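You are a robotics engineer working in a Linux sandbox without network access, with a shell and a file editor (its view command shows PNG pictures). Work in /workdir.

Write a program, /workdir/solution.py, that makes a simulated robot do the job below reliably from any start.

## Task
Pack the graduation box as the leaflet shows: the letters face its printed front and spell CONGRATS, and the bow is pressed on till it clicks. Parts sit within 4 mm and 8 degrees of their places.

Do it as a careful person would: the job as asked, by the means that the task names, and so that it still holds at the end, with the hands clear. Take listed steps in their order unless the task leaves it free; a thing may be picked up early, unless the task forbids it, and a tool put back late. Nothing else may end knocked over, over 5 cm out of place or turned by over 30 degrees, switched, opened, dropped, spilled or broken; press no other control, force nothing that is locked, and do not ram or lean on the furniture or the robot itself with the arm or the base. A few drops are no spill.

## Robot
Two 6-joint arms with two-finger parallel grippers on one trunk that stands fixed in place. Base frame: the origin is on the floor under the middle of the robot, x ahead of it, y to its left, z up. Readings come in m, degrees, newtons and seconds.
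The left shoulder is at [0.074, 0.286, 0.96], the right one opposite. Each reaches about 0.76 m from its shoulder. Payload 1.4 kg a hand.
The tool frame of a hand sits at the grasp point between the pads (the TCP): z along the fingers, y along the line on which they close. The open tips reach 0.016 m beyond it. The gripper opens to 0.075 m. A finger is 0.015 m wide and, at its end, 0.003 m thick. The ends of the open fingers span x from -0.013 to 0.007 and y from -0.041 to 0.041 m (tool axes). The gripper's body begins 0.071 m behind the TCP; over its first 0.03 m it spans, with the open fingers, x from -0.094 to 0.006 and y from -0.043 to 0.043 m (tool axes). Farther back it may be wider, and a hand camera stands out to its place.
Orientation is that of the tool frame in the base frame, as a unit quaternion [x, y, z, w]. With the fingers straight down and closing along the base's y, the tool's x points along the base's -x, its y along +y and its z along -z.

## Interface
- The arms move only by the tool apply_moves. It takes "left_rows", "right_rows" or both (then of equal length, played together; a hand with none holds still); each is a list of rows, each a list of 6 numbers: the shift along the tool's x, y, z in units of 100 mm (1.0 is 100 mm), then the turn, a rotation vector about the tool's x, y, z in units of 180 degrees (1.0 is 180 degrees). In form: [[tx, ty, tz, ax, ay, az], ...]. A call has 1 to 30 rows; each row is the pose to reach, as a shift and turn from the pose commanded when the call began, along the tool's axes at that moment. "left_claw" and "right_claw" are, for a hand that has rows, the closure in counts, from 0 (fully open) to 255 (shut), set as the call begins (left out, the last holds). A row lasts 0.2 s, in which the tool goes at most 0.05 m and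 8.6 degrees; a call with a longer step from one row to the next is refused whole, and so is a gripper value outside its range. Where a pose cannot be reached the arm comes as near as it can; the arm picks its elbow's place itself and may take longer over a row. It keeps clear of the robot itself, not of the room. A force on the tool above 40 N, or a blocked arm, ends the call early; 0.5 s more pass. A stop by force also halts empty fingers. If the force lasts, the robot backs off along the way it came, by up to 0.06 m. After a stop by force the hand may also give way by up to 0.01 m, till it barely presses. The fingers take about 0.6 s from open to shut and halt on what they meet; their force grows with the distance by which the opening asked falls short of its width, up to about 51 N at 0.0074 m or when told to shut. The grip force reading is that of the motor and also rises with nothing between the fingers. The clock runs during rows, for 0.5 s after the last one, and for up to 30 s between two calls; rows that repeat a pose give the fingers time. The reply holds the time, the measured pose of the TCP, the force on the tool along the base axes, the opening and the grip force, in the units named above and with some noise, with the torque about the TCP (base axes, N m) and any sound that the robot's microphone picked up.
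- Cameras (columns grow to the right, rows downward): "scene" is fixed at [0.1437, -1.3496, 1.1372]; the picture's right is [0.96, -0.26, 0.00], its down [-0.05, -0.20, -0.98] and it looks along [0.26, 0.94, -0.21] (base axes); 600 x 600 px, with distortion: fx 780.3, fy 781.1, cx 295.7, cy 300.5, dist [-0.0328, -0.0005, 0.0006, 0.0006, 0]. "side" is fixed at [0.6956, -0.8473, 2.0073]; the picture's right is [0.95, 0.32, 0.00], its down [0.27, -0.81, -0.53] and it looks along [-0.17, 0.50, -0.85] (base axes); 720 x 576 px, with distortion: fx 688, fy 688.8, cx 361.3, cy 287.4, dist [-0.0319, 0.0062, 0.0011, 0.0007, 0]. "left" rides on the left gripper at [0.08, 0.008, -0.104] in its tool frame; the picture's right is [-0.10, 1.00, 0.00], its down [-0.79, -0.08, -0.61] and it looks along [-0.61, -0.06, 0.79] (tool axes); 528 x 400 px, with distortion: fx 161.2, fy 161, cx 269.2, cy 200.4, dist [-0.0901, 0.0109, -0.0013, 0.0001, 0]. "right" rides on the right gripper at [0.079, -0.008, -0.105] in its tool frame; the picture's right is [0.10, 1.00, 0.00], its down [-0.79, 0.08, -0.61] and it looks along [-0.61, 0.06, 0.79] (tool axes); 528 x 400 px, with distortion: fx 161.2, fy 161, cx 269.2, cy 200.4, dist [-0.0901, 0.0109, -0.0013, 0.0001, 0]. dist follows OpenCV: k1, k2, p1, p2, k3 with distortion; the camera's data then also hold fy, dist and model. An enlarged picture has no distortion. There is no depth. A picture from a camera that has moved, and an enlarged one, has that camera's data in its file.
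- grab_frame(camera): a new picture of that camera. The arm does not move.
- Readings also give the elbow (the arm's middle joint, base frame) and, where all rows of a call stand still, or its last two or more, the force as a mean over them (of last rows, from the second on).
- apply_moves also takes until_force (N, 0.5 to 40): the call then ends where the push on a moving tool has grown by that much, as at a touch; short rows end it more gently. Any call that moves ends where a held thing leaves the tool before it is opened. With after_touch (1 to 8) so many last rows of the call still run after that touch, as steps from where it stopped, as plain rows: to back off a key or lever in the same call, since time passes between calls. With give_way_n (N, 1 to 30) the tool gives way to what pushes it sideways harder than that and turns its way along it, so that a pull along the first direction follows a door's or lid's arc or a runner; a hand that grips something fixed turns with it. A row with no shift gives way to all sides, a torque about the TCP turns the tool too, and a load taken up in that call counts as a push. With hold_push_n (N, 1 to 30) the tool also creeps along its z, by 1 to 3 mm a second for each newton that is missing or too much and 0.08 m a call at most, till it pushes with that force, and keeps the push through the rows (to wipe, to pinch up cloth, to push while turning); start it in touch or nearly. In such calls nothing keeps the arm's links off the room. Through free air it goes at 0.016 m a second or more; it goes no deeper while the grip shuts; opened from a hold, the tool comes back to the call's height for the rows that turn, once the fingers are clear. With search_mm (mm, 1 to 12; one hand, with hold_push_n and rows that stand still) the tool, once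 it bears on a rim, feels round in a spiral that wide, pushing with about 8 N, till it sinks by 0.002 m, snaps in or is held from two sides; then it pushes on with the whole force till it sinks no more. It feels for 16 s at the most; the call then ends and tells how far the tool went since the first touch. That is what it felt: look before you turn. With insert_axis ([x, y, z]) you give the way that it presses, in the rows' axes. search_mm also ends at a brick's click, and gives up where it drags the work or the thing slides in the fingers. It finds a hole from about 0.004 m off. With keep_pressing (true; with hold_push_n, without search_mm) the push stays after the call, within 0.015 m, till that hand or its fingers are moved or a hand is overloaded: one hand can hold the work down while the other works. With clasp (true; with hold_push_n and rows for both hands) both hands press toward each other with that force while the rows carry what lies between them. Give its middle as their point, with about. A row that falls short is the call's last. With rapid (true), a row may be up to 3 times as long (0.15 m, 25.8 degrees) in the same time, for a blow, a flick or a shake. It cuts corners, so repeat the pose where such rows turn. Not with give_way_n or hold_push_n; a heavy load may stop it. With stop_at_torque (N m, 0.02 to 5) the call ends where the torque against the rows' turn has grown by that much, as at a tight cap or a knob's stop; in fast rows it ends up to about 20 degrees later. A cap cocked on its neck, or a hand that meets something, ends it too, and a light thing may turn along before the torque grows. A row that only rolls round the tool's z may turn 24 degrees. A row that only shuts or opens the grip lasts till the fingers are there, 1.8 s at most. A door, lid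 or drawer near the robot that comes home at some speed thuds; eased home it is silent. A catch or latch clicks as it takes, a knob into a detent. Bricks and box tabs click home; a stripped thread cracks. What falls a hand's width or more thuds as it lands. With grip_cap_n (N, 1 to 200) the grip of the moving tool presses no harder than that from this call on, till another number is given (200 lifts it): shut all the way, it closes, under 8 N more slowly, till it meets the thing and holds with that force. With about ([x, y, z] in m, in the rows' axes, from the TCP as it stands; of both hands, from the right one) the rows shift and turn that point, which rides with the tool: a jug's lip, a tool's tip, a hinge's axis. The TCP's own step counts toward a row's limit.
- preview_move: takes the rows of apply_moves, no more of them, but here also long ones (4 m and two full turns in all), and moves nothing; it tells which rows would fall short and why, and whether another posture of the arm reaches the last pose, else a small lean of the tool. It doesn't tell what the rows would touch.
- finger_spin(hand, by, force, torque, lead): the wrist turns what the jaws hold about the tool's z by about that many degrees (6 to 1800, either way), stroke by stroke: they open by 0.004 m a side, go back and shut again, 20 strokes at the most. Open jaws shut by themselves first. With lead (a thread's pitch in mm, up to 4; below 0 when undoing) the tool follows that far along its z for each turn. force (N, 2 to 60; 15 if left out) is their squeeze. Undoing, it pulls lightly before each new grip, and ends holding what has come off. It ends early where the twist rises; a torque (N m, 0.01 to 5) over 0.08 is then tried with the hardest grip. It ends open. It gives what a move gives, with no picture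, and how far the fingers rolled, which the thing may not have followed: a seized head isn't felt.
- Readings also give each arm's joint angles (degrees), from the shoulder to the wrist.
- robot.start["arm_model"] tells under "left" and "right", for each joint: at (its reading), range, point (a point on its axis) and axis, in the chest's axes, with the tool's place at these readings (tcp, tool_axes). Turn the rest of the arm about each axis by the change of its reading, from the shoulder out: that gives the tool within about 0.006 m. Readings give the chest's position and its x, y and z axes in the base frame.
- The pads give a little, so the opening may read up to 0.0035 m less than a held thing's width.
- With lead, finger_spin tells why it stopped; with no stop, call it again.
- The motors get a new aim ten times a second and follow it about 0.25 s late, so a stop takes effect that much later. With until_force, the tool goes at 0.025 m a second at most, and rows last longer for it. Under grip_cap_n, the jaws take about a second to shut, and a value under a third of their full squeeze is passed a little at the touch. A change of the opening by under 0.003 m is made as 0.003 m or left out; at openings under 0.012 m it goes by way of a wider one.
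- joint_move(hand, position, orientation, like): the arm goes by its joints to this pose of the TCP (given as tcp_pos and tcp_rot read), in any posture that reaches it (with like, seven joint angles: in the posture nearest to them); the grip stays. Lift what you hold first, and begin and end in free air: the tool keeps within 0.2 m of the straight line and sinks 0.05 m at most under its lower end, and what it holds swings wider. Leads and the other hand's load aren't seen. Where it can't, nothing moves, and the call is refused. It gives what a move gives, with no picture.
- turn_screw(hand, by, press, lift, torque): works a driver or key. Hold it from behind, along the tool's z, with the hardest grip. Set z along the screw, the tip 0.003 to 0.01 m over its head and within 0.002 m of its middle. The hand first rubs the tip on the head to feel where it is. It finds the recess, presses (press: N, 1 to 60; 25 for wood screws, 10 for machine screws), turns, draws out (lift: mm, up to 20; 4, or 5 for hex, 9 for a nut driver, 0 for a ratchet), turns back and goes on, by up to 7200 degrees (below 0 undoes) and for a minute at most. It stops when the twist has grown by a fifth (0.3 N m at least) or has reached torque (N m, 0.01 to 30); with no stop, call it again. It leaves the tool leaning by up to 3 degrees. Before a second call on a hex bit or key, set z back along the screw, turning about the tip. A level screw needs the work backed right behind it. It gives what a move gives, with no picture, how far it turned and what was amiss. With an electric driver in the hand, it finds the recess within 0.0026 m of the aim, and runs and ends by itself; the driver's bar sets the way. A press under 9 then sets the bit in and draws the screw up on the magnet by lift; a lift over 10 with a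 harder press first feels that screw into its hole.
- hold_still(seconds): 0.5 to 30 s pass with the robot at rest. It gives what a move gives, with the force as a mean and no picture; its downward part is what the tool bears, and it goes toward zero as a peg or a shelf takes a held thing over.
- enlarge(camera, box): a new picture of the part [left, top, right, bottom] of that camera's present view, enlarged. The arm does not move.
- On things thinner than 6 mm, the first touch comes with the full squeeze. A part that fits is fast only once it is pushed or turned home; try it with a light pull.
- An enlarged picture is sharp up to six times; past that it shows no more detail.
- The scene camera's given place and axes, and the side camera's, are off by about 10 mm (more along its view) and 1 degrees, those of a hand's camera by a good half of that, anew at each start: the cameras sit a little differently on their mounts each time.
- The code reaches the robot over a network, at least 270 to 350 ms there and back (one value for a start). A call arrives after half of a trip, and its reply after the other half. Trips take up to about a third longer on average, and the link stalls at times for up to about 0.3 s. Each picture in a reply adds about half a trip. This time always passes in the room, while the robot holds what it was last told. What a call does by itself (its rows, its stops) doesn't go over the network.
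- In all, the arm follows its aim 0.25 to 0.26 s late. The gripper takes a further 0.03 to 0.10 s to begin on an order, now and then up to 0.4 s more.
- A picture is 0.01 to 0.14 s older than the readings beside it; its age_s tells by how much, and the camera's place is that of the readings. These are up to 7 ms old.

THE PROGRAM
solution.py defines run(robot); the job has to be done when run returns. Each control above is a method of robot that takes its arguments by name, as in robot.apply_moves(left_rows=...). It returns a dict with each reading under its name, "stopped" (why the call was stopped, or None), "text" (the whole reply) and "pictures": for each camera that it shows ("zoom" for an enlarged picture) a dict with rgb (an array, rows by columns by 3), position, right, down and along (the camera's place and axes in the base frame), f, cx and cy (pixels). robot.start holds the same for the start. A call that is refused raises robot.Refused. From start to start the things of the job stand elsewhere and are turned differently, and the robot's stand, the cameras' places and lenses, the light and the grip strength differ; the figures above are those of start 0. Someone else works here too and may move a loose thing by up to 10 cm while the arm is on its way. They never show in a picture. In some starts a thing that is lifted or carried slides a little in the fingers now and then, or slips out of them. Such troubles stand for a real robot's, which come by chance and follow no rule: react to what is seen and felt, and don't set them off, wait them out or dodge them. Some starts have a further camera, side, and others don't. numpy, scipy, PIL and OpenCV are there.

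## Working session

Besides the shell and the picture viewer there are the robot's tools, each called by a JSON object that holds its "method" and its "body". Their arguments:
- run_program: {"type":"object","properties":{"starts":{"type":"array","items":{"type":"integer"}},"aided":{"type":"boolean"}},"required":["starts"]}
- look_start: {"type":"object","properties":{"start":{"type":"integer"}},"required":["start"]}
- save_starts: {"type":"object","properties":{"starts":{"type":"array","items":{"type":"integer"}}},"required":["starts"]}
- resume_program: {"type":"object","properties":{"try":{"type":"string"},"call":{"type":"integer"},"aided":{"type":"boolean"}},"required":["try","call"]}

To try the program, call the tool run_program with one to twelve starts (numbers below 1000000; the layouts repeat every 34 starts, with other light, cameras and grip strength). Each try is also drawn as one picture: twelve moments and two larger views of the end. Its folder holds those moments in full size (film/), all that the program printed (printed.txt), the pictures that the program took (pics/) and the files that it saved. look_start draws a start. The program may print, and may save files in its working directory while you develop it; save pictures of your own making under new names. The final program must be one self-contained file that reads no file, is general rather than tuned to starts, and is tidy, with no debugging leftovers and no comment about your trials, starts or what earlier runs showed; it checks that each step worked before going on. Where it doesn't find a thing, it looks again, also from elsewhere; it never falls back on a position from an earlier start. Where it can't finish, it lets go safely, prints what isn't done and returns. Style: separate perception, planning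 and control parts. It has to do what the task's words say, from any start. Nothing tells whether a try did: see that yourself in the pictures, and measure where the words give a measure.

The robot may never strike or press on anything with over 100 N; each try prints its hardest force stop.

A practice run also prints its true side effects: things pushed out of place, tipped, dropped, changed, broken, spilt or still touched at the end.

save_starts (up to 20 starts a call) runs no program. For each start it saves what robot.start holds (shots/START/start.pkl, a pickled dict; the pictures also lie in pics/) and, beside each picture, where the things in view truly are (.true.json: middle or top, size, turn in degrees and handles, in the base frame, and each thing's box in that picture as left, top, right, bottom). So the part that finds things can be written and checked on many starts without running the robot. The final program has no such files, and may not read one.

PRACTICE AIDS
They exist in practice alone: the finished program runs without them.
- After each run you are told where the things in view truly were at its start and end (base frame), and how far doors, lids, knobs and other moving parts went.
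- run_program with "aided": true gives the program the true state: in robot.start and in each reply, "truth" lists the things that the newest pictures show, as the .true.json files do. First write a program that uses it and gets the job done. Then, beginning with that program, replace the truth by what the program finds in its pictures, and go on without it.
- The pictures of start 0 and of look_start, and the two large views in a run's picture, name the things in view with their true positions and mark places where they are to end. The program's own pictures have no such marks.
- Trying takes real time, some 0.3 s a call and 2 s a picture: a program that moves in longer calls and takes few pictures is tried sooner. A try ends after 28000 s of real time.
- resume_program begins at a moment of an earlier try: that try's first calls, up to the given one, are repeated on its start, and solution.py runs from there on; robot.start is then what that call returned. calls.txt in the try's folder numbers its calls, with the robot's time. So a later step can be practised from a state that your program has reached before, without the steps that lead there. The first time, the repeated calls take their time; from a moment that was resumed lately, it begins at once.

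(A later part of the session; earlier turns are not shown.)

```bash
cd /workdir && cat src/45_survey.py src/50_planning.py src/55_moves.py
```

```text
# ======================================================================================
# Perception: what stands where
# ======================================================================================

@dataclass(eq=False)
class Thing:
    name: str
    shape: Shape
    pose: np.ndarray
    base: "Thing" = None
    is_askew: bool = False

    def __post_init__(self):
        self.level = self.pose[2, 3]

    @property
    def middle(self):
        return carry(self.pose, [0, 0, self.shape.height / 2])

    @property
    def bottom(self):
        """The lowest thing of the stack that it belongs to."""
        return self.base.bottom if self.base else self

    def hides(self, camera, points):
        return self.shape.hides(carry(inverse(self.pose), camera), carry(inverse(self.pose), points))

    def distance(self, points):
        """From each point to the thing; negative inside it and under it."""
        x, y, z = np.moveaxis(carry(inverse(self.pose), points), -1, 0)
        nearest = np.inf
        for middle_x, middle_y, half_x, half_y, rounding, top in self.shape.columns:
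            beside = corner_distance(np.abs(x - middle_x) - half_x, np.abs(y - middle_y) - half_y) - rounding
            nearest = np.minimum(nearest, corner_distance(beside, z - top))
        return nearest

    def beside(self, spots):
        """From each spot of the table to the thing's footprint."""
        return self.distance(np.concatenate([spots[..., :2], np.full(spots.shape[:-1] + (1,), -1.0)], -1))


def corner_distance(first, second):
    return np.hypot(np.maximum(first, 0), np.maximum(second, 0)) + np.minimum(np.maximum(first, second), 0)


def best_views(views, point, radius, count):
    """The views that show the point largest and from the steepest angle."""
    def merit(view):
        ray = origin(view.pose) - point
        return view.focal / length(ray) * (max(ray[2], 0) / length(ray)) ** 1.5

    showing = [view for view in views if view.shows(view.project(point + circle(radius, 0))[0]).all()]
    return sorted(showing, key=merit, reverse=True)[:count]


def narrowing(reach):
    return np.r_[reach, np.geomspace(reach, MM, 6)]


def colours_at(views, points):
    return np.concatenate([np.zeros((0, 3))] + [sample(view.rgb, view.project(points)[0]) for view in views])


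def clear_of(things, margin):
    return lambda spots: np.min([thing.beside(spots) for thing in things], 0) > margin


def table_outline(views, table, things):
    """The convex outline of the plain surface round the things."""
    plain = (plan_map(views, "table", table) > 0.7).astype(np.uint8)
    patches = cv2.connectedComponents(cv2.morphologyEx(plain, cv2.MORPH_OPEN, np.ones((9, 9), np.uint8)))[1].ravel()
    spots = lattice(PLAN_X, PLAN_Y)
    spots = spots[(patches > 0) & np.isin(patches, patches[~clear_of(things, 0.02)(spots)])]
    return spots[hull(spots * 1000)]


class Scene:
    """All parts of the kit. The cakes are listed in no order, the picks in the order of their letters."""

    def __init__(self, views, box, scale, chest):
        self.table, self.scale = box[2, 3], scale
        self.things = []
        self.box = self.add("box", Box(scale), box)
        self.insert = self.find("insert", Insert(scale), views)
        self.rack = self.find("rack", Rack(scale), views)
        self.lid = self.find("lid", Lid(scale), views)
        self.leaflet = self.find_leaflet(views)
        self.outline = table_outline(views, self.table, self.things)
        self.cakes, self.bow = self.find_round_things(views)
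        self.picks = self.find_picks(views)
        self.add("stand", Stand(), shift(*chest))
        self.box.shape.plan_colour, self.rack.shape = "not table", BareRack(scale)

    def add(self, *description):
        self.things.append(Thing(*description))
        return self.things[-1]

    def move(self, thing, pose):
        """Notes a new pose of the thing, and of all that stands on it."""
        for other in self.things:
            if other.base is thing:
                other.level += pose[2, 3] - thing.pose[2, 3]
                self.move(other, pose @ inverse(thing.pose) @ other.pose)
        thing.pose = pose

    def others(self, *things):
        return [thing for thing in self.things if thing not in things]

    def blockers(self, thing):
        """What may hide a part of the thing."""
        return [other for other in self.others(thing) if other.beside(thing.middle) < thing.shape.radius + 0.1]

    def measure(self, thing, views, reach, rise=2.5 * MM):
        """Fits a thing that stands within reach of where it is thought to be."""
        prior, wobble = upright(*origin(thing.pose)[:2], thing.level, heading(thing.pose)), thing.shape.wobble
        if thing.is_askew:
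            prior, wobble, rise = thing.pose, 10 * DEG, reach
        guess = thing.shape.settle(views, thing.pose, reach)
        spread = [reach, reach, rise, wobble, wobble, 10 * DEG]
        return fit_shape(views, thing.shape, guess, spread, narrowing(reach), self.blockers(thing), prior)

    def accept(self, thing, fit):
        self.move(thing, fit.pose if thing.is_askew else thing.shape.levelled(fit.pose))

    def measure_held(self, thing, view):
        """Fits a thing in the fingers, and tells whether it has slid there, as it has if that fits clearly better."""
        def fit(pose, reach):
            found = fit_shape([view], shape, squash @ pose, [reach] * 3 + [reach / 0.04] * 3, narrowing(reach), self.blockers(thing))
            return replace(found, pose=inverse(squash) @ found.pose)

        def merit(found):
            return found.support - length(origin(found.pose @ inverse(thing.pose) @ pad) - origin(pad)) / 0.06

        shape, pad = thing.shape, view.hand @ shift(*PAD)
        share = min(1, (view.gap + 0.8 * MM) / (shape.grip.width * shape.unit)) if shape.grip.squash else 1
        squash = pad @ np.diag([1, share, 1, 1]) @ inverse(pad)
        first = fit(thing.pose, 2 * MM)
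        if first.support > shape.sure_support:
            return first, False
        x, z, angle = lattice([-5 * MM, 0, 5 * MM], [0, -5 * MM, -10 * MM], [-10 * DEG, 10 * DEG]).T
        slid = max((fit(pose, 4 * MM) for pose in shift(z=z) @ pad @ shift(x) @ turn(Y, angle) @ inverse(pad) @ thing.pose), key=merit)
        return (slid, True) if merit(slid) > merit(first) + 0.1 else (first, False)

    def find(self, name, shape, views):
        score, pose = candidates(views, shape, self.table, 1, clear_of(self.things, 0.04))[0]
        if score < shape.least_score:
            raise Trouble(f"the {name} was not found")
        return self.add(name, shape, pose)

    def landmark(self, thing):
        """The part by which the thing's stack is found best."""
        return self.lid if self.lid.bottom is thing.bottom else thing.bottom

    def move_stack(self, thing, pose):
        self.move(thing.bottom, pose @ inverse(thing.pose) @ thing.bottom.pose)

    def guesses(self, thing, view):
        """Where a lost thing may be."""
        others = [other for other in self.others(thing.bottom) if not other.base and other.pose[2, 3] < self.table + 0.01]
        clear = clear_of(others, -1 if thing.shape.snug else 0.012)
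        found = candidates([view], thing.shape, thing.level, 3, lambda spots: clear(spots) & (depth_in(self.outline, spots) > 0))
        return [alike(pose, thing.pose) for score, pose in found if score > 0.2]

    def confirm(self, thing, pose, view):
        """Whether the thing is at about that pose, which is then noted."""
        last, rim = thing.pose, carry(pose, thing.shape.footprint)
        thing.is_askew = thing.shape.snug and not thing.base and not clear_of(self.others(thing), 0)(rim).all()
        self.move_stack(thing, pose)
        fit = self.measure(thing, [view], 14 * MM)
        note("again", thing, [view], fit)
        if fit.points < 30 or fit.trust < thing.shape.least_support:
            self.move_stack(thing, last)
            return False
        self.move_stack(thing, thing.shape.levelled(fit.pose))
        self.accept(thing, fit)
        return True

    def find_leaflet(self, views):
        def score(poses):
            return shape.pictures(views, poses) * clear_of(self.things, -0.02)(carry(poses, shape.footprint)).all(-1)

        shape, behind = Leaflet(self.scale), upright(*origin(self.box.pose) + [0.25, 0, 0], -np.pi / 2)
        pose = climb(score, behind, 0.18, 0.015, 18 * DEG, 6 * DEG)
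        if score(pose) < shape.least_score:
            raise Trouble("the leaflet was not found")
        return self.add("leaflet", shape, pose)

    def round_things(self, views, allowed, count):
        """Candidates for cakes and the bow: their score, how plainly icing shows, their colour and their pose."""
        cake, found = Cake(self.scale), []
        for score, pose in candidates(views, cake, self.table, count, allowed):
            best = best_views(views, carry(pose, [0, 0, 0.03]), 0.022, 1)
            if best and score > cake.least_score:
                settled = cake.settle(best, pose)
                icing = cake.icing(best, settled)
                crumb = np.median(colours_at(best, carry(settled, cake.spokes(np.pi / 8))), 0)
                found.append((score, icing, crumb, settled, pose))
        return found

    def find_round_things(self, views):
        clear = clear_of(self.things, 0.012)
        found = self.round_things(views, lambda spots: clear(spots) & (depth_in(self.outline, spots) > 0.01), 30)
        found.sort(key=lambda entry: -entry[1])
        golden = [entry for entry in found if entry[0] > 0.65 and COLOURS["gold"](entry[2]) > 0.9][-1:]
        iced = [entry for entry in found if golden and entry is not golden[0] and entry[1] > Cake.LEAST_ICING][:len(FLAVOURS)]
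        if len(iced) < len(FLAVOURS):
            raise Trouble("a cake or the bow was not found")
        misses = length(np.array([entry[2] for entry in iced])[:, None] - [CRUMBS[flavour] for flavour in FLAVOURS])
        cakes = [self.add(FLAVOURS[j] + " cake", Cake(self.scale), iced[i][3]) for i, j in zip(*linear_sum_assignment(misses))]
        bow, pose = Bow(self.scale), golden[0][4]
        return cakes, self.add("bow", bow, bow.settle(best_views(views, carry(pose, [0, 0, 0.03]), 0.022, 1), pose))

    def find_picks(self, views):
        unit = self.rack.shape.unit
        poses = self.rack.pose @ shift(*Rack.HOLES.T * unit, Rack.FLOOR * unit)
        disc = lattice(np.arange(-12, 13, 2), np.arange(-6, 7, 2), Pick.MIDDLE + np.arange(0, 15, 2)) * unit
        colours = []
        for pose in poses:
            pixels = colours_at(best_views(views, carry(pose, disc.mean(0)), 0.008, 2), carry(pose, disc))
            if not len(pixels):
                raise Trouble("a letter pick was not found")
            colours.append(np.median(pixels[vivid(pixels) >= np.percentile(vivid(pixels), 85)], 0))
        order = linear_sum_assignment(wrap(LETTER_HUES[:, None] - hue(np.array(colours))) ** 2)[1]
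        return [self.add("pick " + letter, Pick(self.scale, letter, tuple(colours[i])), poses[i], self.rack) for letter, i in zip(LETTERS, order)]


# ======================================================================================
# Planning
# ======================================================================================

def viewing_poses(model, target, table, count):
    """Poses that look at the target from as different joint angles as possible, in a short tour."""
    distance, tilt, swing, roll = lattice([0.24, 0.3, 0.36], np.arange(0, 50, 10) * DEG,
                                          np.arange(-45, 46, 15) * DEG, np.array([-25, 0, 25]) * DEG).T
    poses = tool_pose(np.zeros(3), model.azimuth(target) + swing, tilt) @ turn(Z, roll)
    aim = origin(model.camera_in_hand) + distance[:, None] * [-0.17, 0, 0.985]
    poses[:, :3, 3] = target - np.einsum("nij,nj->ni", poses[:, :3, :3], aim)
    cameras = origin(poses @ model.camera_in_hand)
    good = (model.margin(poses) > 3 * DEG) & (origin(poses)[:, 2] > table + 0.15) & (cameras[:, 2] > table + 0.18)
    good &= (origin(poses)[:, 0] < target[0] + 0.02) & (length(origin(poses)[:, :2] - model.base[:2]) > 0.27)
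    poses = poses[good & (model.joints(poses, 2)[:, 2] > 32 * DEG)]
    joints = model.joints(poses) * [2, 1, 1, 1, 1, 0.5]
    chosen = [np.argmin(length(joints - joints.mean(0)))]
    while len(chosen) < count:
        chosen.append(np.argmax(length(joints[:, None] - joints[chosen]).min(1)))
    tour = [chosen.pop(0)]
    while chosen:
        tour.append(chosen.pop(np.argmin(length(joints[chosen] - joints[tour[-1]]))))
    return poses[tour]


def radial_pose(model, outward, radius, height, tilt):
    """A pose in the arm's own plane; the angle counts from straight ahead towards the arm's side."""
    azimuth = -model.sign * outward * DEG
    point = model.base + [radius * np.cos(azimuth), radius * np.sin(azimuth), height]
    return tool_pose(point, azimuth, tilt * DEG)


PARKING = (35, 0.3, 0.03, 5)
FIRST_LOOKS = [(0.0, 0.0), (0.06, 0.0), (0.0, 0.12), (0.0, -0.12), (-0.08, 0.0)]
SEARCH = [(0.0, 0.0), (0.0, 0.1), (0.0, -0.1), (-0.1, 0.0), (0.08, 0.0)]
SURVEY = {"left": [(-0.08, -0.03), (-0.12, 0.2), (0.1, 0.16), (0.1, 0.42), (-0.12, 0.46)],
          "right": [(0.06, -0.02), (-0.12, -0.12), (0.12, -0.36), (-0.1, -0.42), (-0.18, -0.28)]}


def overview_pose(model, target, distance=0.38):
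    """The pose from which the target is seen best: steeply, clear of the fingers, from about that far."""
    radius, height, tilt = lattice(np.arange(0.26, 0.56, 0.02), np.arange(0.17, 0.38, 0.02), np.arange(-10, 41, 4) * DEG).T
    azimuth = model.azimuth(target)
    points = np.c_[model.base[:2] + radius[:, None] * [np.cos(azimuth), np.sin(azimuth)], target[2] + height]
    poses = tool_pose(points, azimuth, tilt)
    cameras = poses @ model.camera_in_hand
    rays, seen = target - origin(cameras), carry(inverse(cameras), target)
    cost = (length(rays[:, :2]) / rays[:, 2]) ** 2 + 4 * (length(rays) / distance - 1) ** 2
    cost += 6 * (np.arctan2(seen[:, 1], seen[:, 2]) + 28 * DEG) ** 2
    allowed = (model.margin(poses) > 0) & (length(points[:, :2] - model.base[:2]) < max(0.3, length(target[:2] - model.base[:2]) - 0.05))
    return poses[np.argmin(np.where(allowed, cost, np.inf))]


# ======================================================================================
# Planning: grasps, moves and paths
# ======================================================================================

HOVER = 0.04
PRESSING_FORCES = range(4, 32, 3)
TILTS = np.r_[np.arange(4, 53, 4), 54, 56, 58, 62, 66] * DEG


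def twists(shape):
    return turn(Z, np.arange(shape.symmetry) * 2 * np.pi / shape.symmetry)


def grasps(shape):
    """The hand's poses in the part's frame, for each turn of its symmetry and each way to hold it."""
    grip = shape.grip
    x, y, azimuth, _ = np.repeat(grip.spots, len(TILTS), 0).T
    hands = tool_pose(np.c_[x, y, 0 * x] * shape.unit, azimuth, np.resize(TILTS, len(x))) @ shift(*-PAD)
    hands[:, 2, 3] += np.maximum(grip.height * shape.unit, grip.floor * shape.unit - carry(hands, TIP)[:, 2])
    return twists(shape)[:, None] @ hands


def opening(shape):
    return min(FULL_GAP, shape.grip.width * shape.unit + 2 * shape.grip.slack * MM)


def closure(shape):
    """Soft parts are squashed by a set amount only, since the capped force overshoots at times."""
    return shape.grip.width * shape.unit - shape.grip.squash * MM if shape.grip.squash else 0


def letting_go(shape):
    return opening(shape) - 6 * MM


def awkwardness(model, hands):
    """How badly the arm stands at these poses; infinite out of reach."""
    joints = model.joints(hands, 2)
    margin = np.minimum(joints - JOINT_LOW, JOINT_HIGH - joints).min(-1)
    radial = model.azimuth(origin(hands))
    swing = np.abs(wrap(np.arctan2(-hands[..., 0, 1], hands[..., 1, 1]) - radial))
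    cost = ((np.pi - lean(hands)) / (40 * DEG)) ** 2 + (swing / (60 * DEG)) ** 2 + 2 * ramp(margin, 8 * DEG, 0) ** 2
    cost += 5 * ramp(joints[..., 2], 80 * DEG, JOINT_LOW[2]) ** 2 + 3 * ramp(model.sign * radial, 55 * DEG, 85 * DEG)
    return np.where((margin > 0) & (swing < 85 * DEG) & (np.abs(radial) < 85 * DEG), cost, np.inf)


def crowding(hands, gap, obstacles, table):
    """How close the hand comes to things at these poses; infinite where it would touch them."""
    centres, radii = hand_balls(gap)
    points = carry(hands, centres)
    near = [thing for thing in obstacles if length(origin(hands) - thing.middle).min(initial=1) < thing.shape.radius + 0.2]
    gaps = np.array([(distance - radii).min(-1) for distance in [points[..., 2] - table] + [thing.distance(points) for thing in near]])
    return np.where(gaps.min(0) > MM, np.sum(4 * ramp(gaps, 10 * MM, 0) ** 3, 0), np.inf)


@dataclass
class Seat:
    """A part's place: a point of its base, how deep it goes in there, and the thing that it lines up with."""

    base: Thing
    point: np.ndarray
    depth: float
    guide: Thing

    @classmethod
    def on_table(cls, pose):
        spot = Thing("table", None, pose)
        return cls(spot, np.zeros(3), 0.01, spot)

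    @property
    def pose(self):
        return upright(*carry(self.base.pose, self.point), heading(self.guide.pose))

    def holds(self, thing):
        miss = inverse(self.pose) @ thing.pose
        turned = thing.shape.symmetry <= 2 and abs(wrap(heading(miss), np.pi)) > 6 * DEG or lean(miss) > 2.5 * DEG
        return length(origin(miss)[:2]) < 4.5 * MM + thing.shape.wobble * thing.shape.pivot * MM and abs(miss[2, 3]) < 4 * MM and not turned


@dataclass
class Move:
    """The arm that is to move a thing, and the pose of its hand in the thing's frame."""

    side: str
    grasp: np.ndarray
    cost: float


class Planner:
    def __init__(self, scene, models):
        self.scene, self.models = scene, models

    def hand_costs(self, side, hands, gap, thing):
        model = self.models[side]
        cost = awkwardness(model, hands) + 0.2 * awkwardness(model, shift(z=0.6 * HOVER) @ hands)
        within = np.isfinite(cost)
        cost[within] += crowding(hands[within], gap, self.scene.others(thing), self.scene.table)
        return cost

    def costs(self, thing, pose, gap):
        """For each arm, each turn and each grasp, the cost of having the thing at that pose."""
        hands = pose @ grasps(thing.shape)
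        clear = Thing(thing.name, thing.shape, pose).distance(carry(hands[0], CAMERA)) > CAMERA_RADIUS + 4 * MM
        own = np.where(clear, np.repeat(thing.shape.grip.spots, len(TILTS), 0)[:, 3], np.inf)
        return np.array([own + self.hand_costs(side, hands, gap, thing) for side in self.models])

    def taking(self, thing, pose):
        return self.costs(thing, pose, opening(thing.shape))

    def putting(self, thing, pose):
        costs = self.costs(thing, pose, letting_go(thing.shape))
        return costs + thing.shape.snug * 12 * ramp(np.resize(TILTS, costs.shape[-1]), 36 * DEG, 56 * DEG)

    def cheapest(self, thing, costs):
        arm, twist, style = np.unravel_index(np.argmin(costs), costs.shape)
        return Move(list(self.models)[arm], grasps(thing.shape)[twist, style], costs.min())

    def best_move(self, thing, taking, putting):
        return self.cheapest(thing, taking + putting.min(1, keepdims=True))

    def transfer(self, thing, goal):
        return self.best_move(thing, self.taking(thing, thing.pose), self.putting(thing, goal))

    def drag(self, thing, goal):
        """A move along the table that keeps one grasp all the way."""
        return self.cheapest(thing, np.mean([self.taking(thing, pose) for pose in slide(thing.pose, goal, 4)], 0))

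    def attitude(self, side, thing, hold, goal):
        """How to turn and tip a thing at its goal, as it lies in the hand, so that the arm stands well."""
        axis = np.r_[inverse(hold)[:2, 1], 0]
        shares = np.linspace(-1, 1, 5)
        attitudes = twists(thing.shape)[:, None] @ screw(np.outer(shares * thing.shape.most_lean, np.r_[0, 0, 0, axis]))
        cost = self.hand_costs(side, goal @ attitudes @ inverse(hold), letting_go(thing.shape), thing) + 3 * np.abs(shares)
        return attitudes[np.unravel_index(np.argmin(cost), cost.shape)] if np.isfinite(cost.min()) else None

    def pressing(self, thing):
        """The arm that is to press on top of the thing with shut fingers, and the pose of its hand."""
        top, choices = carry(thing.pose, [0, 0, thing.shape.height]), []
        for side, model in self.models.items():
            hands = tool_pose(top, model.azimuth(top), TILTS) @ shift(*-TIP)
            choices += zip(self.hand_costs(side, hands, 0, thing), itertools.repeat(side), hands)
        return min(choices, key=lambda choice: choice[0])[1:]

    def room(self, shape, poses, obstacles):
        """At each pose, the least distance from the part's footprint to the table's edge and to the obstacles."""
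        rims = carry(poses, shape.footprint)
        edge = depth_in(self.scene.outline, rims[..., :2])
        return np.min([edge] + [thing.beside(rims) for thing in obstacles], 0).min(-1)

    def free_places(self, thing, reserved=(), count=24):
        """Places to set the thing down, those first that are handy for an arm and near to it."""
        yaws = [0] if thing.shape.symmetry > 2 else np.arange(0, 180, 30) * DEG
        x, y, yaw = lattice(np.arange(0.25, 0.7, 0.03), np.arange(-0.66, 0.67, 0.03), yaws).T
        poses = upright(x, y, self.scene.table, yaw)
        room = self.room(thing.shape, poses, self.scene.others(thing) + list(reserved))
        handy = np.min([np.abs(length(np.c_[x, y] - model.base[:2]) - 0.38) for model in self.models.values()], 0)
        order = np.argsort(handy + 0.3 * apart(poses, thing.pose) - 2 * np.minimum(room, 0.05))
        return poses[order[room[order] > 0.02][:count]]

    def stopover(self, thing, goal=None, reserved=()):
        """The best place to set the thing down on its way to the goal, the move there, and the cost of both moves."""
        taking = self.taking(thing, thing.pose)
        putting = np.zeros(taking.shape) if goal is None else self.putting(thing, goal)
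        best = None, None, np.inf
        for place in self.free_places(thing, reserved):
            there = self.taking(thing, place)
            move = self.best_move(thing, taking, there)
            cost = move.cost + self.best_move(thing, there, putting).cost
            if cost < best[2]:
                best = place, move, cost
        return best

    def tow(self, insert, goal):
        """How to draw the insert nearer with shut fingers in a hole: the arm, the hand's path and where it ends."""
        side = min(self.models, key=lambda side: length(self.models[side].base - insert.middle))
        model, putting, best = self.models[side], self.putting(insert, goal), (np.inf, None, None)
        holes = carry(insert.pose, np.c_[SLOTS, np.full(len(SLOTS), 3)] * insert.shape.unit)
        swings, tilts = np.meshgrid(np.array([-20, 0, 20]) * DEG, TILTS, indexing="ij")
        for hole, slant in itertools.product(holes[np.argsort(length(holes - model.base))[:4]], np.arange(-60, 61, 20) * DEG):
            way = -turn(Z, model.azimuth(hole) + slant)[:3, 0]
            tips = hole + np.arange(0, 0.17, 0.02)[:, None] * way
            hands = tool_pose(tips[:, None, None], model.azimuth(tips)[:, None, None] + swings, tilts) @ shift(*-TIP)
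            costs = self.hand_costs(side, hands, 0, insert)
            for count, pose in enumerate(trail(insert.pose, tips + 0.022 * way, 0.012), 2):
                worst = costs[:count].min(2).max(0)
                if not np.isfinite(worst.min()) or self.room(insert.shape, pose, self.scene.others(insert)) < 0:
                    break
                taking = self.taking(insert, pose)
                cost = 0.5 * worst.min() + min(taking.min(), 15) + min(self.best_move(insert, taking, putting).cost, 12)
                cost += 20 * max(length(origin(pose) - model.base), 0.6)
                if cost < best[0]:
                    chosen = np.argmin(worst)
                    best = cost, hands[np.arange(count), chosen, costs[:count, chosen].argmin(1)], pose
        if best[1] is None:
            raise Trouble("the insert is out of reach")
        return side, *best[1:]

    def swept(self, thing, goal):
        return [Thing(thing.name, thing.shape, pose) for pose in slide(thing.pose, goal, 7)]

    def in_the_way(self, thing, goal):
        swept = self.swept(thing, goal)
        return [other for other in self.scene.cakes + [self.scene.bow]
                if min(part.beside(other.middle) for part in swept) < other.shape.radius + 0.02]

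    def packing_cost(self, poses):
        """How awkward the corner slots are to fill, with the box at each of these poses."""
        scene, cost = self.scene, 0
        for side, shape, height in (("left", scene.cakes[0].shape, 4), ("right", scene.picks[0].shape, 20)):
            hands = grasps(shape)[::max(1, shape.symmetry // 8)].reshape(-1, 4, 4)
            for x, y in (SLOTS[0], SLOTS[3], SLOTS[4], SLOTS[7]):
                slots = poses @ shift(x * shape.unit, y * shape.unit, height * shape.unit)
                cost = cost + np.minimum(awkwardness(self.models[side], slots[:, None] @ hands).min(1), 12)
        return cost

    def packing_places(self):
        """Places for the box, the best first: handy for both arms, with little to clear away."""
        scene, box = self.scene, self.scene.box
        x, y, yaw = lattice(np.arange(-0.2, 0.01, 0.02), np.arange(-0.09, 0.1, 0.03), np.arange(-20, 31, 10) * DEG).T
        poses = upright(*(origin(box.pose) + np.c_[x, y, 0 * x]).T, heading(box.pose) + yaw)
        fixed = [scene.rack, scene.insert, scene.lid]
        room = np.min([self.room(box.shape, pose, fixed) for pose in slide(box.pose, poses, 5)[1:]], 0)
        poses = np.r_[[box.pose], poses[room > 0.02]]
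        cost = self.packing_cost(poses) + 4 * (np.arange(len(poses)) > 0)
        cost += [1.0 * len(self.in_the_way(box, pose)) for pose in poses]
        return poses[np.argsort(cost)], np.sort(cost)


def slide(first, last, count):
    """Poses from one upright pose to another."""
    share = np.linspace(0, 1, count).reshape((-1,) + (1,) * (np.ndim(last) - 2))
    points = origin(first) + share[..., None] * (origin(last) - origin(first))
    return upright(*np.moveaxis(points, -1, 0), heading(first) + share * wrap(heading(last) - heading(first)))


def trail(pose, hooks, play, gyration=0.085):
    """The poses of a flat thing that a hook with some play draws along a line of points."""
    point = carry(inverse(pose), hooks[0])
    for hook in hooks[1:] - play * unit_length(hooks[1] - hooks[0]):
        lever = np.cross([0, 0, 1], carry(pose, point) - origin(pose)) / gyration
        step = np.linalg.solve(np.eye(3) + np.outer(lever, lever), hook - carry(pose, point))
        pose = upright(*origin(pose) + step, heading(pose) + lever @ step / gyration)
        yield pose


def blend(first, last, shares=np.linspace(0, 1, 16)):
    """Poses along the straight line from one to the other."""
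    poses = first @ screw(shares[:, None] * unscrew(inverse(first) @ last))
    poses[:, :3, 3] = origin(first) + shares[:, None] * (origin(last) - origin(first))
    return poses


def swing(model, first, last, dip):
    """Poses from one to the other that go round the arm's base, drawn in by the dip at half way."""
    time = np.linspace(0, 1, 32)
    shares = time - (dip > 0) * 0.9 * np.sin(2 * np.pi * time) / (2 * np.pi)
    planes = shift(*model.base) @ turn(Z, np.interp(shares, [0, 1], model.azimuth(origin(np.array([first, last])))))
    local = blend(inverse(planes[0]) @ first, inverse(planes[-1]) @ last, shares)
    local[:, 0, 3] -= np.clip(local[:, 0, 3] - 0.3, 0, dip * np.sin(np.pi * time))
    return planes @ local


def bent(joints, least):
    """Draws the hand towards the shoulder as far as is needed to keep the elbow bent."""
    return joints + np.maximum(least - joints[..., 2:3], 0) * [0, -0.49, 1, -0.51, 0, 0]


def within_reach(model, poses, least_bend):
    return model.forward(bent(model.backward(poses), least_bend))


def route(scene, model, first, last, gap, load=None):
    """The way up and the way across, as low as is safe with that load and high without one."""
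    centres, radii = hand_balls(gap)
    if load:
        centres = np.r_[centres, carry(inverse(first) @ load.pose, load.shape.footprint)]
        radii = np.r_[radii, np.full(len(centres) - len(radii), 5 * MM + 0.15 * load.shape.radius)]
    bends = np.clip(model.backward(np.array([first, last]))[:, 2], 30 * DEG, 45 * DEG)
    lowest, ways = max(first[2, 3], last[2, 3], 0 if load else scene.table + 0.135), []
    for height in lowest + np.arange(0, 0.17, 0.015):
        up, down = (within_reach(model, blend(end, shift(z=height - end[2, 3]) @ end), bend) for end, bend in zip((first, last), bends))
        for dip in (0, 0.06, 0.12):
            across = within_reach(model, swing(model, up[-1], down[-1], dip), np.linspace(*bends, 32)[:, None])
            points = carry(across, centres)
            room = min((thing.distance(points) - radii).min() - thing.shape.berth for thing in scene.others(load))
            if room > 0:
                return up, across
            ways.append((room, up, across))
    return max(ways, key=lambda way: way[0])[1:]
```

```bash
cd /workdir && cat src/25_shapes.py
```

```text
# ======================================================================================
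# The parts. Sizes are in mm for the full-size kit; all of them follow one measured scale.
# A part's frame stands on its foot, with x along its long side. The box is printed on -y.
# ======================================================================================

# As the leaflet shows them: the back row, then the front row, each from the left.
SLOTS = [(x, y) for y in (33.76, -33.76) for x in (-92.4, -30.8, 30.8, 92.4)]
FLAVOURS = ["chocolate", "lemon", "red velvet", "lemon", "lemon", "red velvet", "lemon", "chocolate"]
LETTERS = "CONGRATS"
CRUMBS = {"chocolate": (0.2, 0.16, 0.14), "lemon": (0.93, 0.65, 0.3), "red velvet": (0.45, 0.16, 0.17)}
LETTER_HUES = np.array([358, 26, 50, 114, 178, 219, 268, 336]) * DEG


def total(rgb):
    return rgb.sum(-1) + 0.05


def saturation(rgb):
    return (rgb.max(-1) - rgb.min(-1)) / total(rgb)


def hue(rgb):
    return np.arctan2(np.sqrt(3) * (rgb[..., 1] - rgb[..., 2]), 2 * rgb[..., 0] - rgb[..., 1] - rgb[..., 2])


def vivid(rgb):
    """Strong colours, and weaker ones that are no shade of wood."""
    cool = np.maximum(rgb[..., 2] - rgb[..., 1], rgb[..., 1] - rgb[..., 0]) / total(rgb)
    weak = ramp(saturation(rgb), 0.07, 0.13) * ramp(cool, 0.02, 0.06)
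    return np.maximum(ramp(saturation(rgb), 0.3, 0.42), weak) * ramp(total(rgb), 0.4, 0.7)


COLOURS = {
    "navy": lambda c: ramp((c[..., 2] - c[..., 0]) / total(c), 0.06, 0.16),
    "gold": lambda c: ramp((np.minimum(c[..., 0], 1.3 * c[..., 1]) - c[..., 2]) / total(c), 0.06, 0.18),
    "not table": lambda c: np.maximum(ramp((c[..., 0] - c[..., 2]) / total(c), 0.04, 0.12), ramp(total(c), 1.7, 1.2)),
    "table": lambda c: ramp(total(c), 1.8, 2.3) * ramp(saturation(c), 0.08, 0.04),
    "crumb": lambda c: ramp(c[..., 2], 0.45, 0.2),
    "blue": lambda c: c[..., 2],
    "dark": lambda c: -np.log(total(c)),
    "ink": lambda c: -0.7 * np.log(c[..., 0] + 0.05),
    "red share": lambda c: c[..., 0] / total(c),
    "vivid": vivid,
    "white": lambda c: ramp(total(c), 0.8, 1.3) * ramp(saturation(c), 0.12, 0.05),
    "ribbon": lambda c: 6 * (np.minimum(c[..., 0], 1.3 * c[..., 1]) - c[..., 2]).clip(0) / total(c),
    "finger": lambda c: ramp(total(c) / 3, 0.65, 0.45) * ramp(saturation(c), 0.2, 0.1),
}


def block(half_x, half_y, low, high, per_side=1):
    return np.r_[rectangle(half_x, half_y, low, per_side), rectangle(half_x, half_y, high, per_side)]


def lathe(*profile):
    return np.concatenate([circle(radius, z) for radius, z in profile])


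@dataclass
class Grip:
    """How a part is held: at spots (x, y, azimuth of the hand, cost), with the fingertips above a floor."""

    spots: list
    height: float
    floor: float
    width: float
    force: float
    slack: float = 9
    weight: float = 0
    squash: float = 0


class Shape:
    """A part whose outline shows as the end of one colour."""

    colour = plan_colour = None
    plan_height, least_score, least_support, usable_support, sure_support = 0, 0.55, 0.5, 0, 0.75
    plan_yaws = np.arange(0, 180, 3) * DEG
    symmetry, berth, most_lean, wobble, pivot = 2, 15 * MM, 1.5 * DEG, 0.4 * DEG, 0
    is_hand = snug = False
    # The room that it takes, as upright columns: x, y, half length, half width, rounding, top.
    COLUMNS = []

    def __init__(self, scale=1.0):
        self.unit = scale * MM
        self.columns = np.array(self.COLUMNS) * self.unit
        self.footprint = np.concatenate([np.zeros((1, 3))] + [rectangle(half_x, half_y, 0, 8) + circle(rounding, 0, x, y, 32)
                                                              for x, y, half_x, half_y, rounding, _ in self.columns[:1]])
        self.solids = [solid * self.unit for solid in self.build()]
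        self.screens = [planes_of(solid * self.unit) for solid in self.opaque()]
        self.corners = np.concatenate(self.solids + [np.zeros((1, 3))])
        self.height, self.radius = self.corners[:, 2].max(), length(self.corners[:, :2]).max()

    def build(self):
        """Its convex pieces."""
        return []

    def opaque(self):
        """The pieces that hide what is behind them."""
        return self.build()

    def hides(self, camera, points):
        return np.any([np.zeros(len(points), bool)] + [pierce(planes, camera, points) for planes in self.screens], 0)

    def pattern(self, x, y):
        """Where the plan colour is and where it is not, seen from above."""
        radius = np.hypot(x, y)
        return radius < 18, (radius > 29) & (radius < 35)

    def contour(self, view, pose):
        """Points of its edges, their normals in the picture, and the colour that ends there."""
        return [(*silhouette(view, pose, self.solids), self.colour)]

    def levelled(self, pose):
        """The upright pose that leaves the pivot where it is."""
        height = self.pivot * self.unit
        return upright(*carry(pose, [0, 0, height]), heading(pose)) @ shift(z=-height)

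    def settle(self, views, pose, reach):
        """A first guess that is near enough for the fit of the edges."""
        return pose


class Fingers(Shape):
    is_hand = True

    def contour(self, view, pose):
        points, normals = silhouette(view, pose, finger_solids(view.gap))
        tips = points[:, 2] > -0.04
        return [(points[tips], normals[tips], "finger")]


class Box(Shape):
    colour = plan_colour = "navy"
    plan_height, least_support = 12, 0.62
    FLOOR, LEDGE = 3.7, 6
    symmetry, grip = 1, Grip(lattice([-131.6, 131.6], [-30, 0, 30], [-90 * DEG, 90 * DEG], [0]), 16, 8, 3, 14)
    COLUMNS = [(0, 0, 139, 79.3, 0, FLOOR), (131.6, 0, 1.5, 73.5, 0, 23.6), (-131.6, 0, 1.5, 73.5, 0, 23.6),
               (0, 72, 133, 1.5, 0, 23.6), (0, -72, 133, 1.5, 0, 23.6)]

    def build(self):
        return [block(139, 79.3, 0, 3.7, 6), np.r_[block(133.1, 73.5, 3.7, 19.6, 6), rectangle(131.1, 71.5, 23.6, 6)]]

    def opaque(self):
        return [block(half_x, half_y, 0, top) + [x, y, 0] for x, y, half_x, half_y, _, top in self.COLUMNS[1:]]

    def pattern(self, x, y):
        edge = np.maximum(np.abs(x) - 133, np.abs(y) - 73)
        return (edge > -14) & (edge < -2), (edge > 14) & (edge < 26)

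    def veil(self):
        """Through the lid its colour is washed out, and glare may hide parts of it."""
        self.colour, self.least_support, self.usable_support = "dark", 0.2, 0.9

    def print_seen(self, views, pose):
        """How plainly the lettering shows on the wall at -y."""
        band = lattice(np.arange(-120, 121, 2), [-73.5], [9, 11, 13, 15])
        views = [view for view in views if self.faces(view, pose, band[len(band) // 2], [0, -1, 0]) > 0.3]
        lettered, blank = band[np.abs(band[:, 0]) < 60], band[np.abs(band[:, 0]) > 90]
        return [contrast([view], "red share", lettered * self.unit, blank * self.unit, pose) for view in views]

    def faces(self, view, pose, point, normal):
        ray = carry(inverse(pose), origin(view.pose)) - point * self.unit
        return ray @ normal / length(ray)


class Insert(Shape):
    colour = plan_colour = "gold"
    plan_height, least_support, snug = 12, 0.75, True
    grip = Grip([(0, 0, 0, 0), (0, 0, 90 * DEG, 0)], 26, 16, 19, 14, slack=14)
    COLUMNS = [(0, 0, 129, 69.45, 0, 12.7), (0, 0, 13.5, 5.6, 0, 34)]

    def build(self):
        legs = [np.r_[lattice([-129, 129], [side * 69.45, side * 67], [10.4]), lattice([-124.3, 124.3], [side * 65.1], [0])]
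                for side in (1, -1)]
        return [block(129, 69.45, 10.4, 12.7, 6), block(13.5, 5.6, 12.7, 34)] + legs

    def hides(self, camera, points):
        rays = points - camera
        crossings = (camera + rays * (11.5 * self.unit - camera[2]) / rays[:, 2:])[:, None, :2] / self.unit
        through_hole = (length(crossings - SLOTS).min(1) < 17) & (unit_length(rays)[:, 2] < -0.3)
        return super().hides(camera, points) & ~through_hole

    def pattern(self, x, y):
        hole = np.min([np.hypot(x - a, y - b) for a, b in SLOTS], 0)
        edge = np.maximum(np.abs(x) - 129, np.abs(y) - 69.45)
        return (edge < -3) & (hole > 25), (hole < 16) | (edge > 6) & (edge < 14)

    def contour(self, view, pose):
        inward = -np.tile(circle(1, 0, count=16), (len(SLOTS), 1))
        rims = (np.repeat(np.c_[SLOTS, np.full(len(SLOTS), 12.7)], 16, 0) - 22 * inward) * self.unit
        rays = unit_length(carry(inverse(pose), origin(view.pose)) - rims)
        rims[np.sum(rays * inward, 1) > 0, 2] = 10.4 * self.unit
        normals, steep = picture_normals(view, pose, rims, np.cross(inward, [0, 0, 1]), inward), rays[:, 2] > 0.3
        return super().contour(view, pose) + [(rims[steep], normals[steep], self.colour)]


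class Cake(Shape):
    colour, plan_colour = "crumb", "not table"
    plan_height, plan_yaws, least_score, least_support = 30, [0.0], 0.25, 0.35
    COLUMNS = [(0, 0, 0, 0, 22.5, 31), (0, 0, 0, 0, 18, 37), (0, 0, 0, 0, 11, 40)]
    symmetry, grip = 24, Grip([(0, 0, 0, 0), (-5, 0, 0, 3), (-9, 0, 0, 6)], 24, 15, 44.8, 4, squash=6.3)
    LEAST_ICING, HOLE_FLOOR, most_lean = 0.15, 20, 6 * DEG
    DOME = np.array([[21.7, 20.5], [22.4, 23.8], [22.1, 29.6], [17.1, 36.9], [9, 39]])
    SPOKE, SPOKE_RADIUS = np.array([[6.1, 39.8], [12.2, 38.7], [17.3, 36.3], [21.4, 30.8]]), 1.4

    def build(self):
        return [lathe(*self.DOME), lathe((19, 0), self.DOME[0])]

    def spokes(self, offset=0.0, radii=(9, 12, 15.5, 18.5)):
        """Points on the eight lines of icing, or that angle beside them."""
        profile = np.c_[radii, np.zeros(len(radii)), np.interp(radii, *self.SPOKE.T)]
        return carry(turn(Z, np.arange(8) * np.pi / 4 + offset), profile).reshape(-1, 3) * self.unit

    def icing(self, views, poses):
        return contrast(views, "blue", self.spokes(), self.spokes(np.pi / 8), poses)

    def settle(self, views, pose, reach=12 * MM):
        return climb(lambda poses: self.icing(views, poses), pose, reach, 1.5 * MM, 22.5 * DEG, 7.5 * DEG)

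    def contour(self, view, pose):
        radii = np.linspace(*self.SPOKE[[0, -1], 0], 8)
        points = self.spokes(radii=radii)
        along = unit_length(self.spokes(radii=radii + 0.1 * np.sign(radii.mean() - radii)) - points)
        rays = unit_length(carry(inverse(pose), origin(view.pose)) - points)
        facing = np.sum(unit_length(points - [0, 0, 12 * self.unit]) * rays, 1) > 0.45
        across, is_end = unit_length(np.cross(along, rays)), np.resize(np.isin(radii, radii[[0, -1]]), len(points))
        edges = [(*silhouette(view, pose, self.solids[:1]), self.colour)]
        for side in (1, -1):
            rim = points + side * self.SPOKE_RADIUS * self.unit * across * np.where(is_end, 0.3, 1)[:, None]
            normals = np.where(is_end[:, None], picture_normals(view, pose, rim, across, along),
                               picture_normals(view, pose, rim, along, -side * across))
            edges.append((rim[facing], normals[facing], self.colour))
        return edges


class Bow(Shape):
    colour, plan_colour = "ribbon", "not table"
    plan_height, plan_yaws, least_score, least_support = 27, [0.0], 0.25, 0.4
    symmetry, grip = 24, Grip([(0, 0, 0, 0)], 20, 6, 48, 4, squash=7.5)
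    COLUMNS = [(0, 0, 0, 0, 24.5, 33)]
    LOOP = np.array([[2, 22], [14.3, 21.2], [19.9, 22.8], [23.8, 24.9], [24.9, 26.9], [23.1, 28.3], [18.7, 28.6], [12.9, 27.8]])
    LOOPS = turn(Z, np.arange(9) * 40 * DEG)

    def build(self):
        loop = np.r_[np.insert(self.LOOP, 1, -4, 1), np.insert(self.LOOP, 1, 4, 1)]
        return [lathe((16.8, 0), (16.8, 22)), *carry(self.LOOPS, loop), lathe((10, 22), (16, 31), (15, 33))]

    def contour(self, view, pose):
        return [(*silhouette(view, pose, self.solids[:-1], self.solids[-1:]), self.colour)]

    def settle(self, views, pose, reach=12 * MM):
        tips = carry(self.LOOPS, lattice([20, 23], [-2.5, 2.5], [27])).reshape(-1, 3) * self.unit
        gaps = carry(self.LOOPS, [[21, 7.6, 26], [24, 8.7, 26], [28, -2, 26], [28, 2, 26]]).reshape(-1, 3) * self.unit
        return climb(lambda poses: contrast(views, self.colour, tips, gaps, poses), pose, reach, 1.5 * MM, 20 * DEG, 8 * DEG)


class Rack(Shape):
    plan_colour, plan_height, least_score = "vivid", 43, 0.45
    COLUMNS = [(0, 0, 102, 43, 0, 20)]
    HOLES, FLOOR = lattice([-76.5, -25.5, 25.5, 76.5], [-27.5, 27.5]), 5

    def build(self):
        return [block(102, 43, 0, 20)]

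    def pattern(self, x, y):
        along, across = np.abs(np.abs(np.abs(x) - 51) - 25.5), np.abs(np.abs(y) - 27.5)
        return (along < 9) & (across < 4.5), (along > 20) & (along < 32) & (across < 8) | (np.abs(y) < 5) & (np.abs(x) < 90)


class BareRack(Rack):
    """The rack as it is known when picks are missing from it."""

    colour = plan_colour = "not table"
    plan_height = 12

    def pattern(self, x, y):
        edge = np.maximum(np.abs(x) - 102, np.abs(y) - 43)
        return (edge > -14) & (edge < -2), (edge > 14) & (edge < 26)


class Pick(Shape):
    MIDDLE, STROKE = 38.5, 2.3
    HALF_WAY, wobble, pivot = 26.5 / MIDDLE, 3 * DEG, MIDDLE
    grip, least_support = Grip([(0, 0, 90 * DEG, 0)], MIDDLE - 4, 0, 29, 12, slack=8), 0.5
    COLUMNS = [(0, 0, 14.5, 4, 0, 46), (0, 0, 9, 4, 0, 53)]
    # The discs with dark letters have the colours of the cakes and the insert, so their outline is not enough.
    DARK_LETTERS = {"O": circle(1, 0)[np.arange(-1, 24), :2] * [6, 8.1],
                    "N": np.concatenate([np.linspace(a, b, 9, endpoint=False) for a, b in
                                         itertools.pairwise(lattice([-5.45, 5.45], [-8.2, 8.2]))])}

    def __init__(self, scale, letter, colour):
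        super().__init__(scale)
        self.letter, self.colour = letter, colour

    def build(self):
        disc = lathe((13.5, -4), (14.5, -3), (14.5, 3), (13.5, 4))
        return [disc[:, [0, 2, 1]] + [0, 0, self.MIDDLE], lathe((0.8, 0), (2.1, 2), (2.1, 24))]

    def contour(self, view, pose):
        disc, stick = self.solids
        edges = [(*silhouette(view, pose, [disc]), self.colour), (*silhouette(view, pose, [stick], [disc]), "white")]
        facing = unit_length(carry(inverse(pose), origin(view.pose)) - disc.mean(0))[1]
        if self.letter in self.DARK_LETTERS and abs(facing) > 0.3:
            line = np.insert(self.DARK_LETTERS[self.letter], 1, -4.2, 1) + [0, 0, self.MIDDLE]
            line = carry(turn(Z, np.pi * (facing > 0)), line * self.unit)
            along = unit_length(np.diff(line, axis=0))
            for side in (1, -1):
                across = np.cross(along, [0, side, 0])
                rim = (line[1:] + line[:-1]) / 2 + across * self.STROKE / 2 * self.unit
                edges.append((rim, picture_normals(view, pose, rim, along, across), "ink"))
        return edges


class Lid(Shape):
    colour, plan_colour = "ribbon", "gold"
    plan_height = TOP = 78
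    HALF, snug = (138, 78.4), True
    RIBBON, TAIL = 8, 20
    grip = Grip(lattice([0], [0], np.arange(0, 180, 10) * DEG, [0]), TOP + 9, TOP + 1, 21.2, 20, slack=12, weight=1.1)
    COLUMNS = [(0, 0, *HALF, 0, TOP), (0, 0, 0, 0, 10.6, TOP + 16)]

    def build(self):
        return [block(*self.HALF, 0, self.TOP, 6), lathe((10.6, self.TOP), (10.6, self.TOP + 16))]

    def opaque(self):
        return [block(self.RIBBON, self.HALF[1], self.TOP - 1, self.TOP)]

    def pattern(self, x, y):
        x, y = np.abs(x), np.abs(y)
        return (x < 5) & (y < 75), (x > 12) & (x < 24) & (y < 75) | (x < 8) & (y > 84) & (y < 96)

    def contour(self, view, pose):
        width, across, camera = self.RIBBON, self.HALF[1], carry(inverse(pose), origin(view.pose))
        tails = [lattice([-width, width], [side * across], [self.TAIL, self.TOP]) * self.unit for side in (1, -1)]
        tails = [tail for tail in tails if abs(unit_length(camera - tail.mean(0))[1]) > 0.25]
        points, normals = silhouette(view, pose, [rectangle(width, across, self.TOP) * self.unit] + tails)
        clear = ~pierce(planes_of(self.solids[1]), camera, points)
        return [(points[clear], normals[clear], self.colour)]


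class Stand(Shape):
    """The plate that carries the arms, from the robot's chest."""

    COLUMNS = [(0, 0, 163, 413, 0, -97)]

    def build(self):
        return [block(160, 410, -140, -100)]


class Leaflet(Shape):
    """A card that leans back; it is known by the two pictures at its foot."""

    LEAN, berth, least_score = 35 * DEG, 30 * MM, 0.5
    COLUMNS = [(0, 100 + 0.35 * low, 222, 100 - 0.35 * low, 0, high)
               for low, high in itertools.pairwise([0, 15, 35, 60, 90, 130, 180, 270])]

    def pictures(self, views, poses):
        printed = np.r_[lattice(np.linspace(48, 154, 6), [0], [15, 34, 54, 73]), lattice([-130, -100, -70], [0], [32, 46])]
        blank = np.r_[lattice([-185, -168, -30, 20, 36, 167, 185], [0], [20, 45, 70]), lattice([-120, 50, 100, 150], [0], [-10, 3]),
                      lattice([110, 130, 150], [0], [85]), lattice([-130, -115], [0], [16])]
        return contrast(views, "not table", printed * self.unit, blank * self.unit, poses @ turn(X, -self.LEAN))
```

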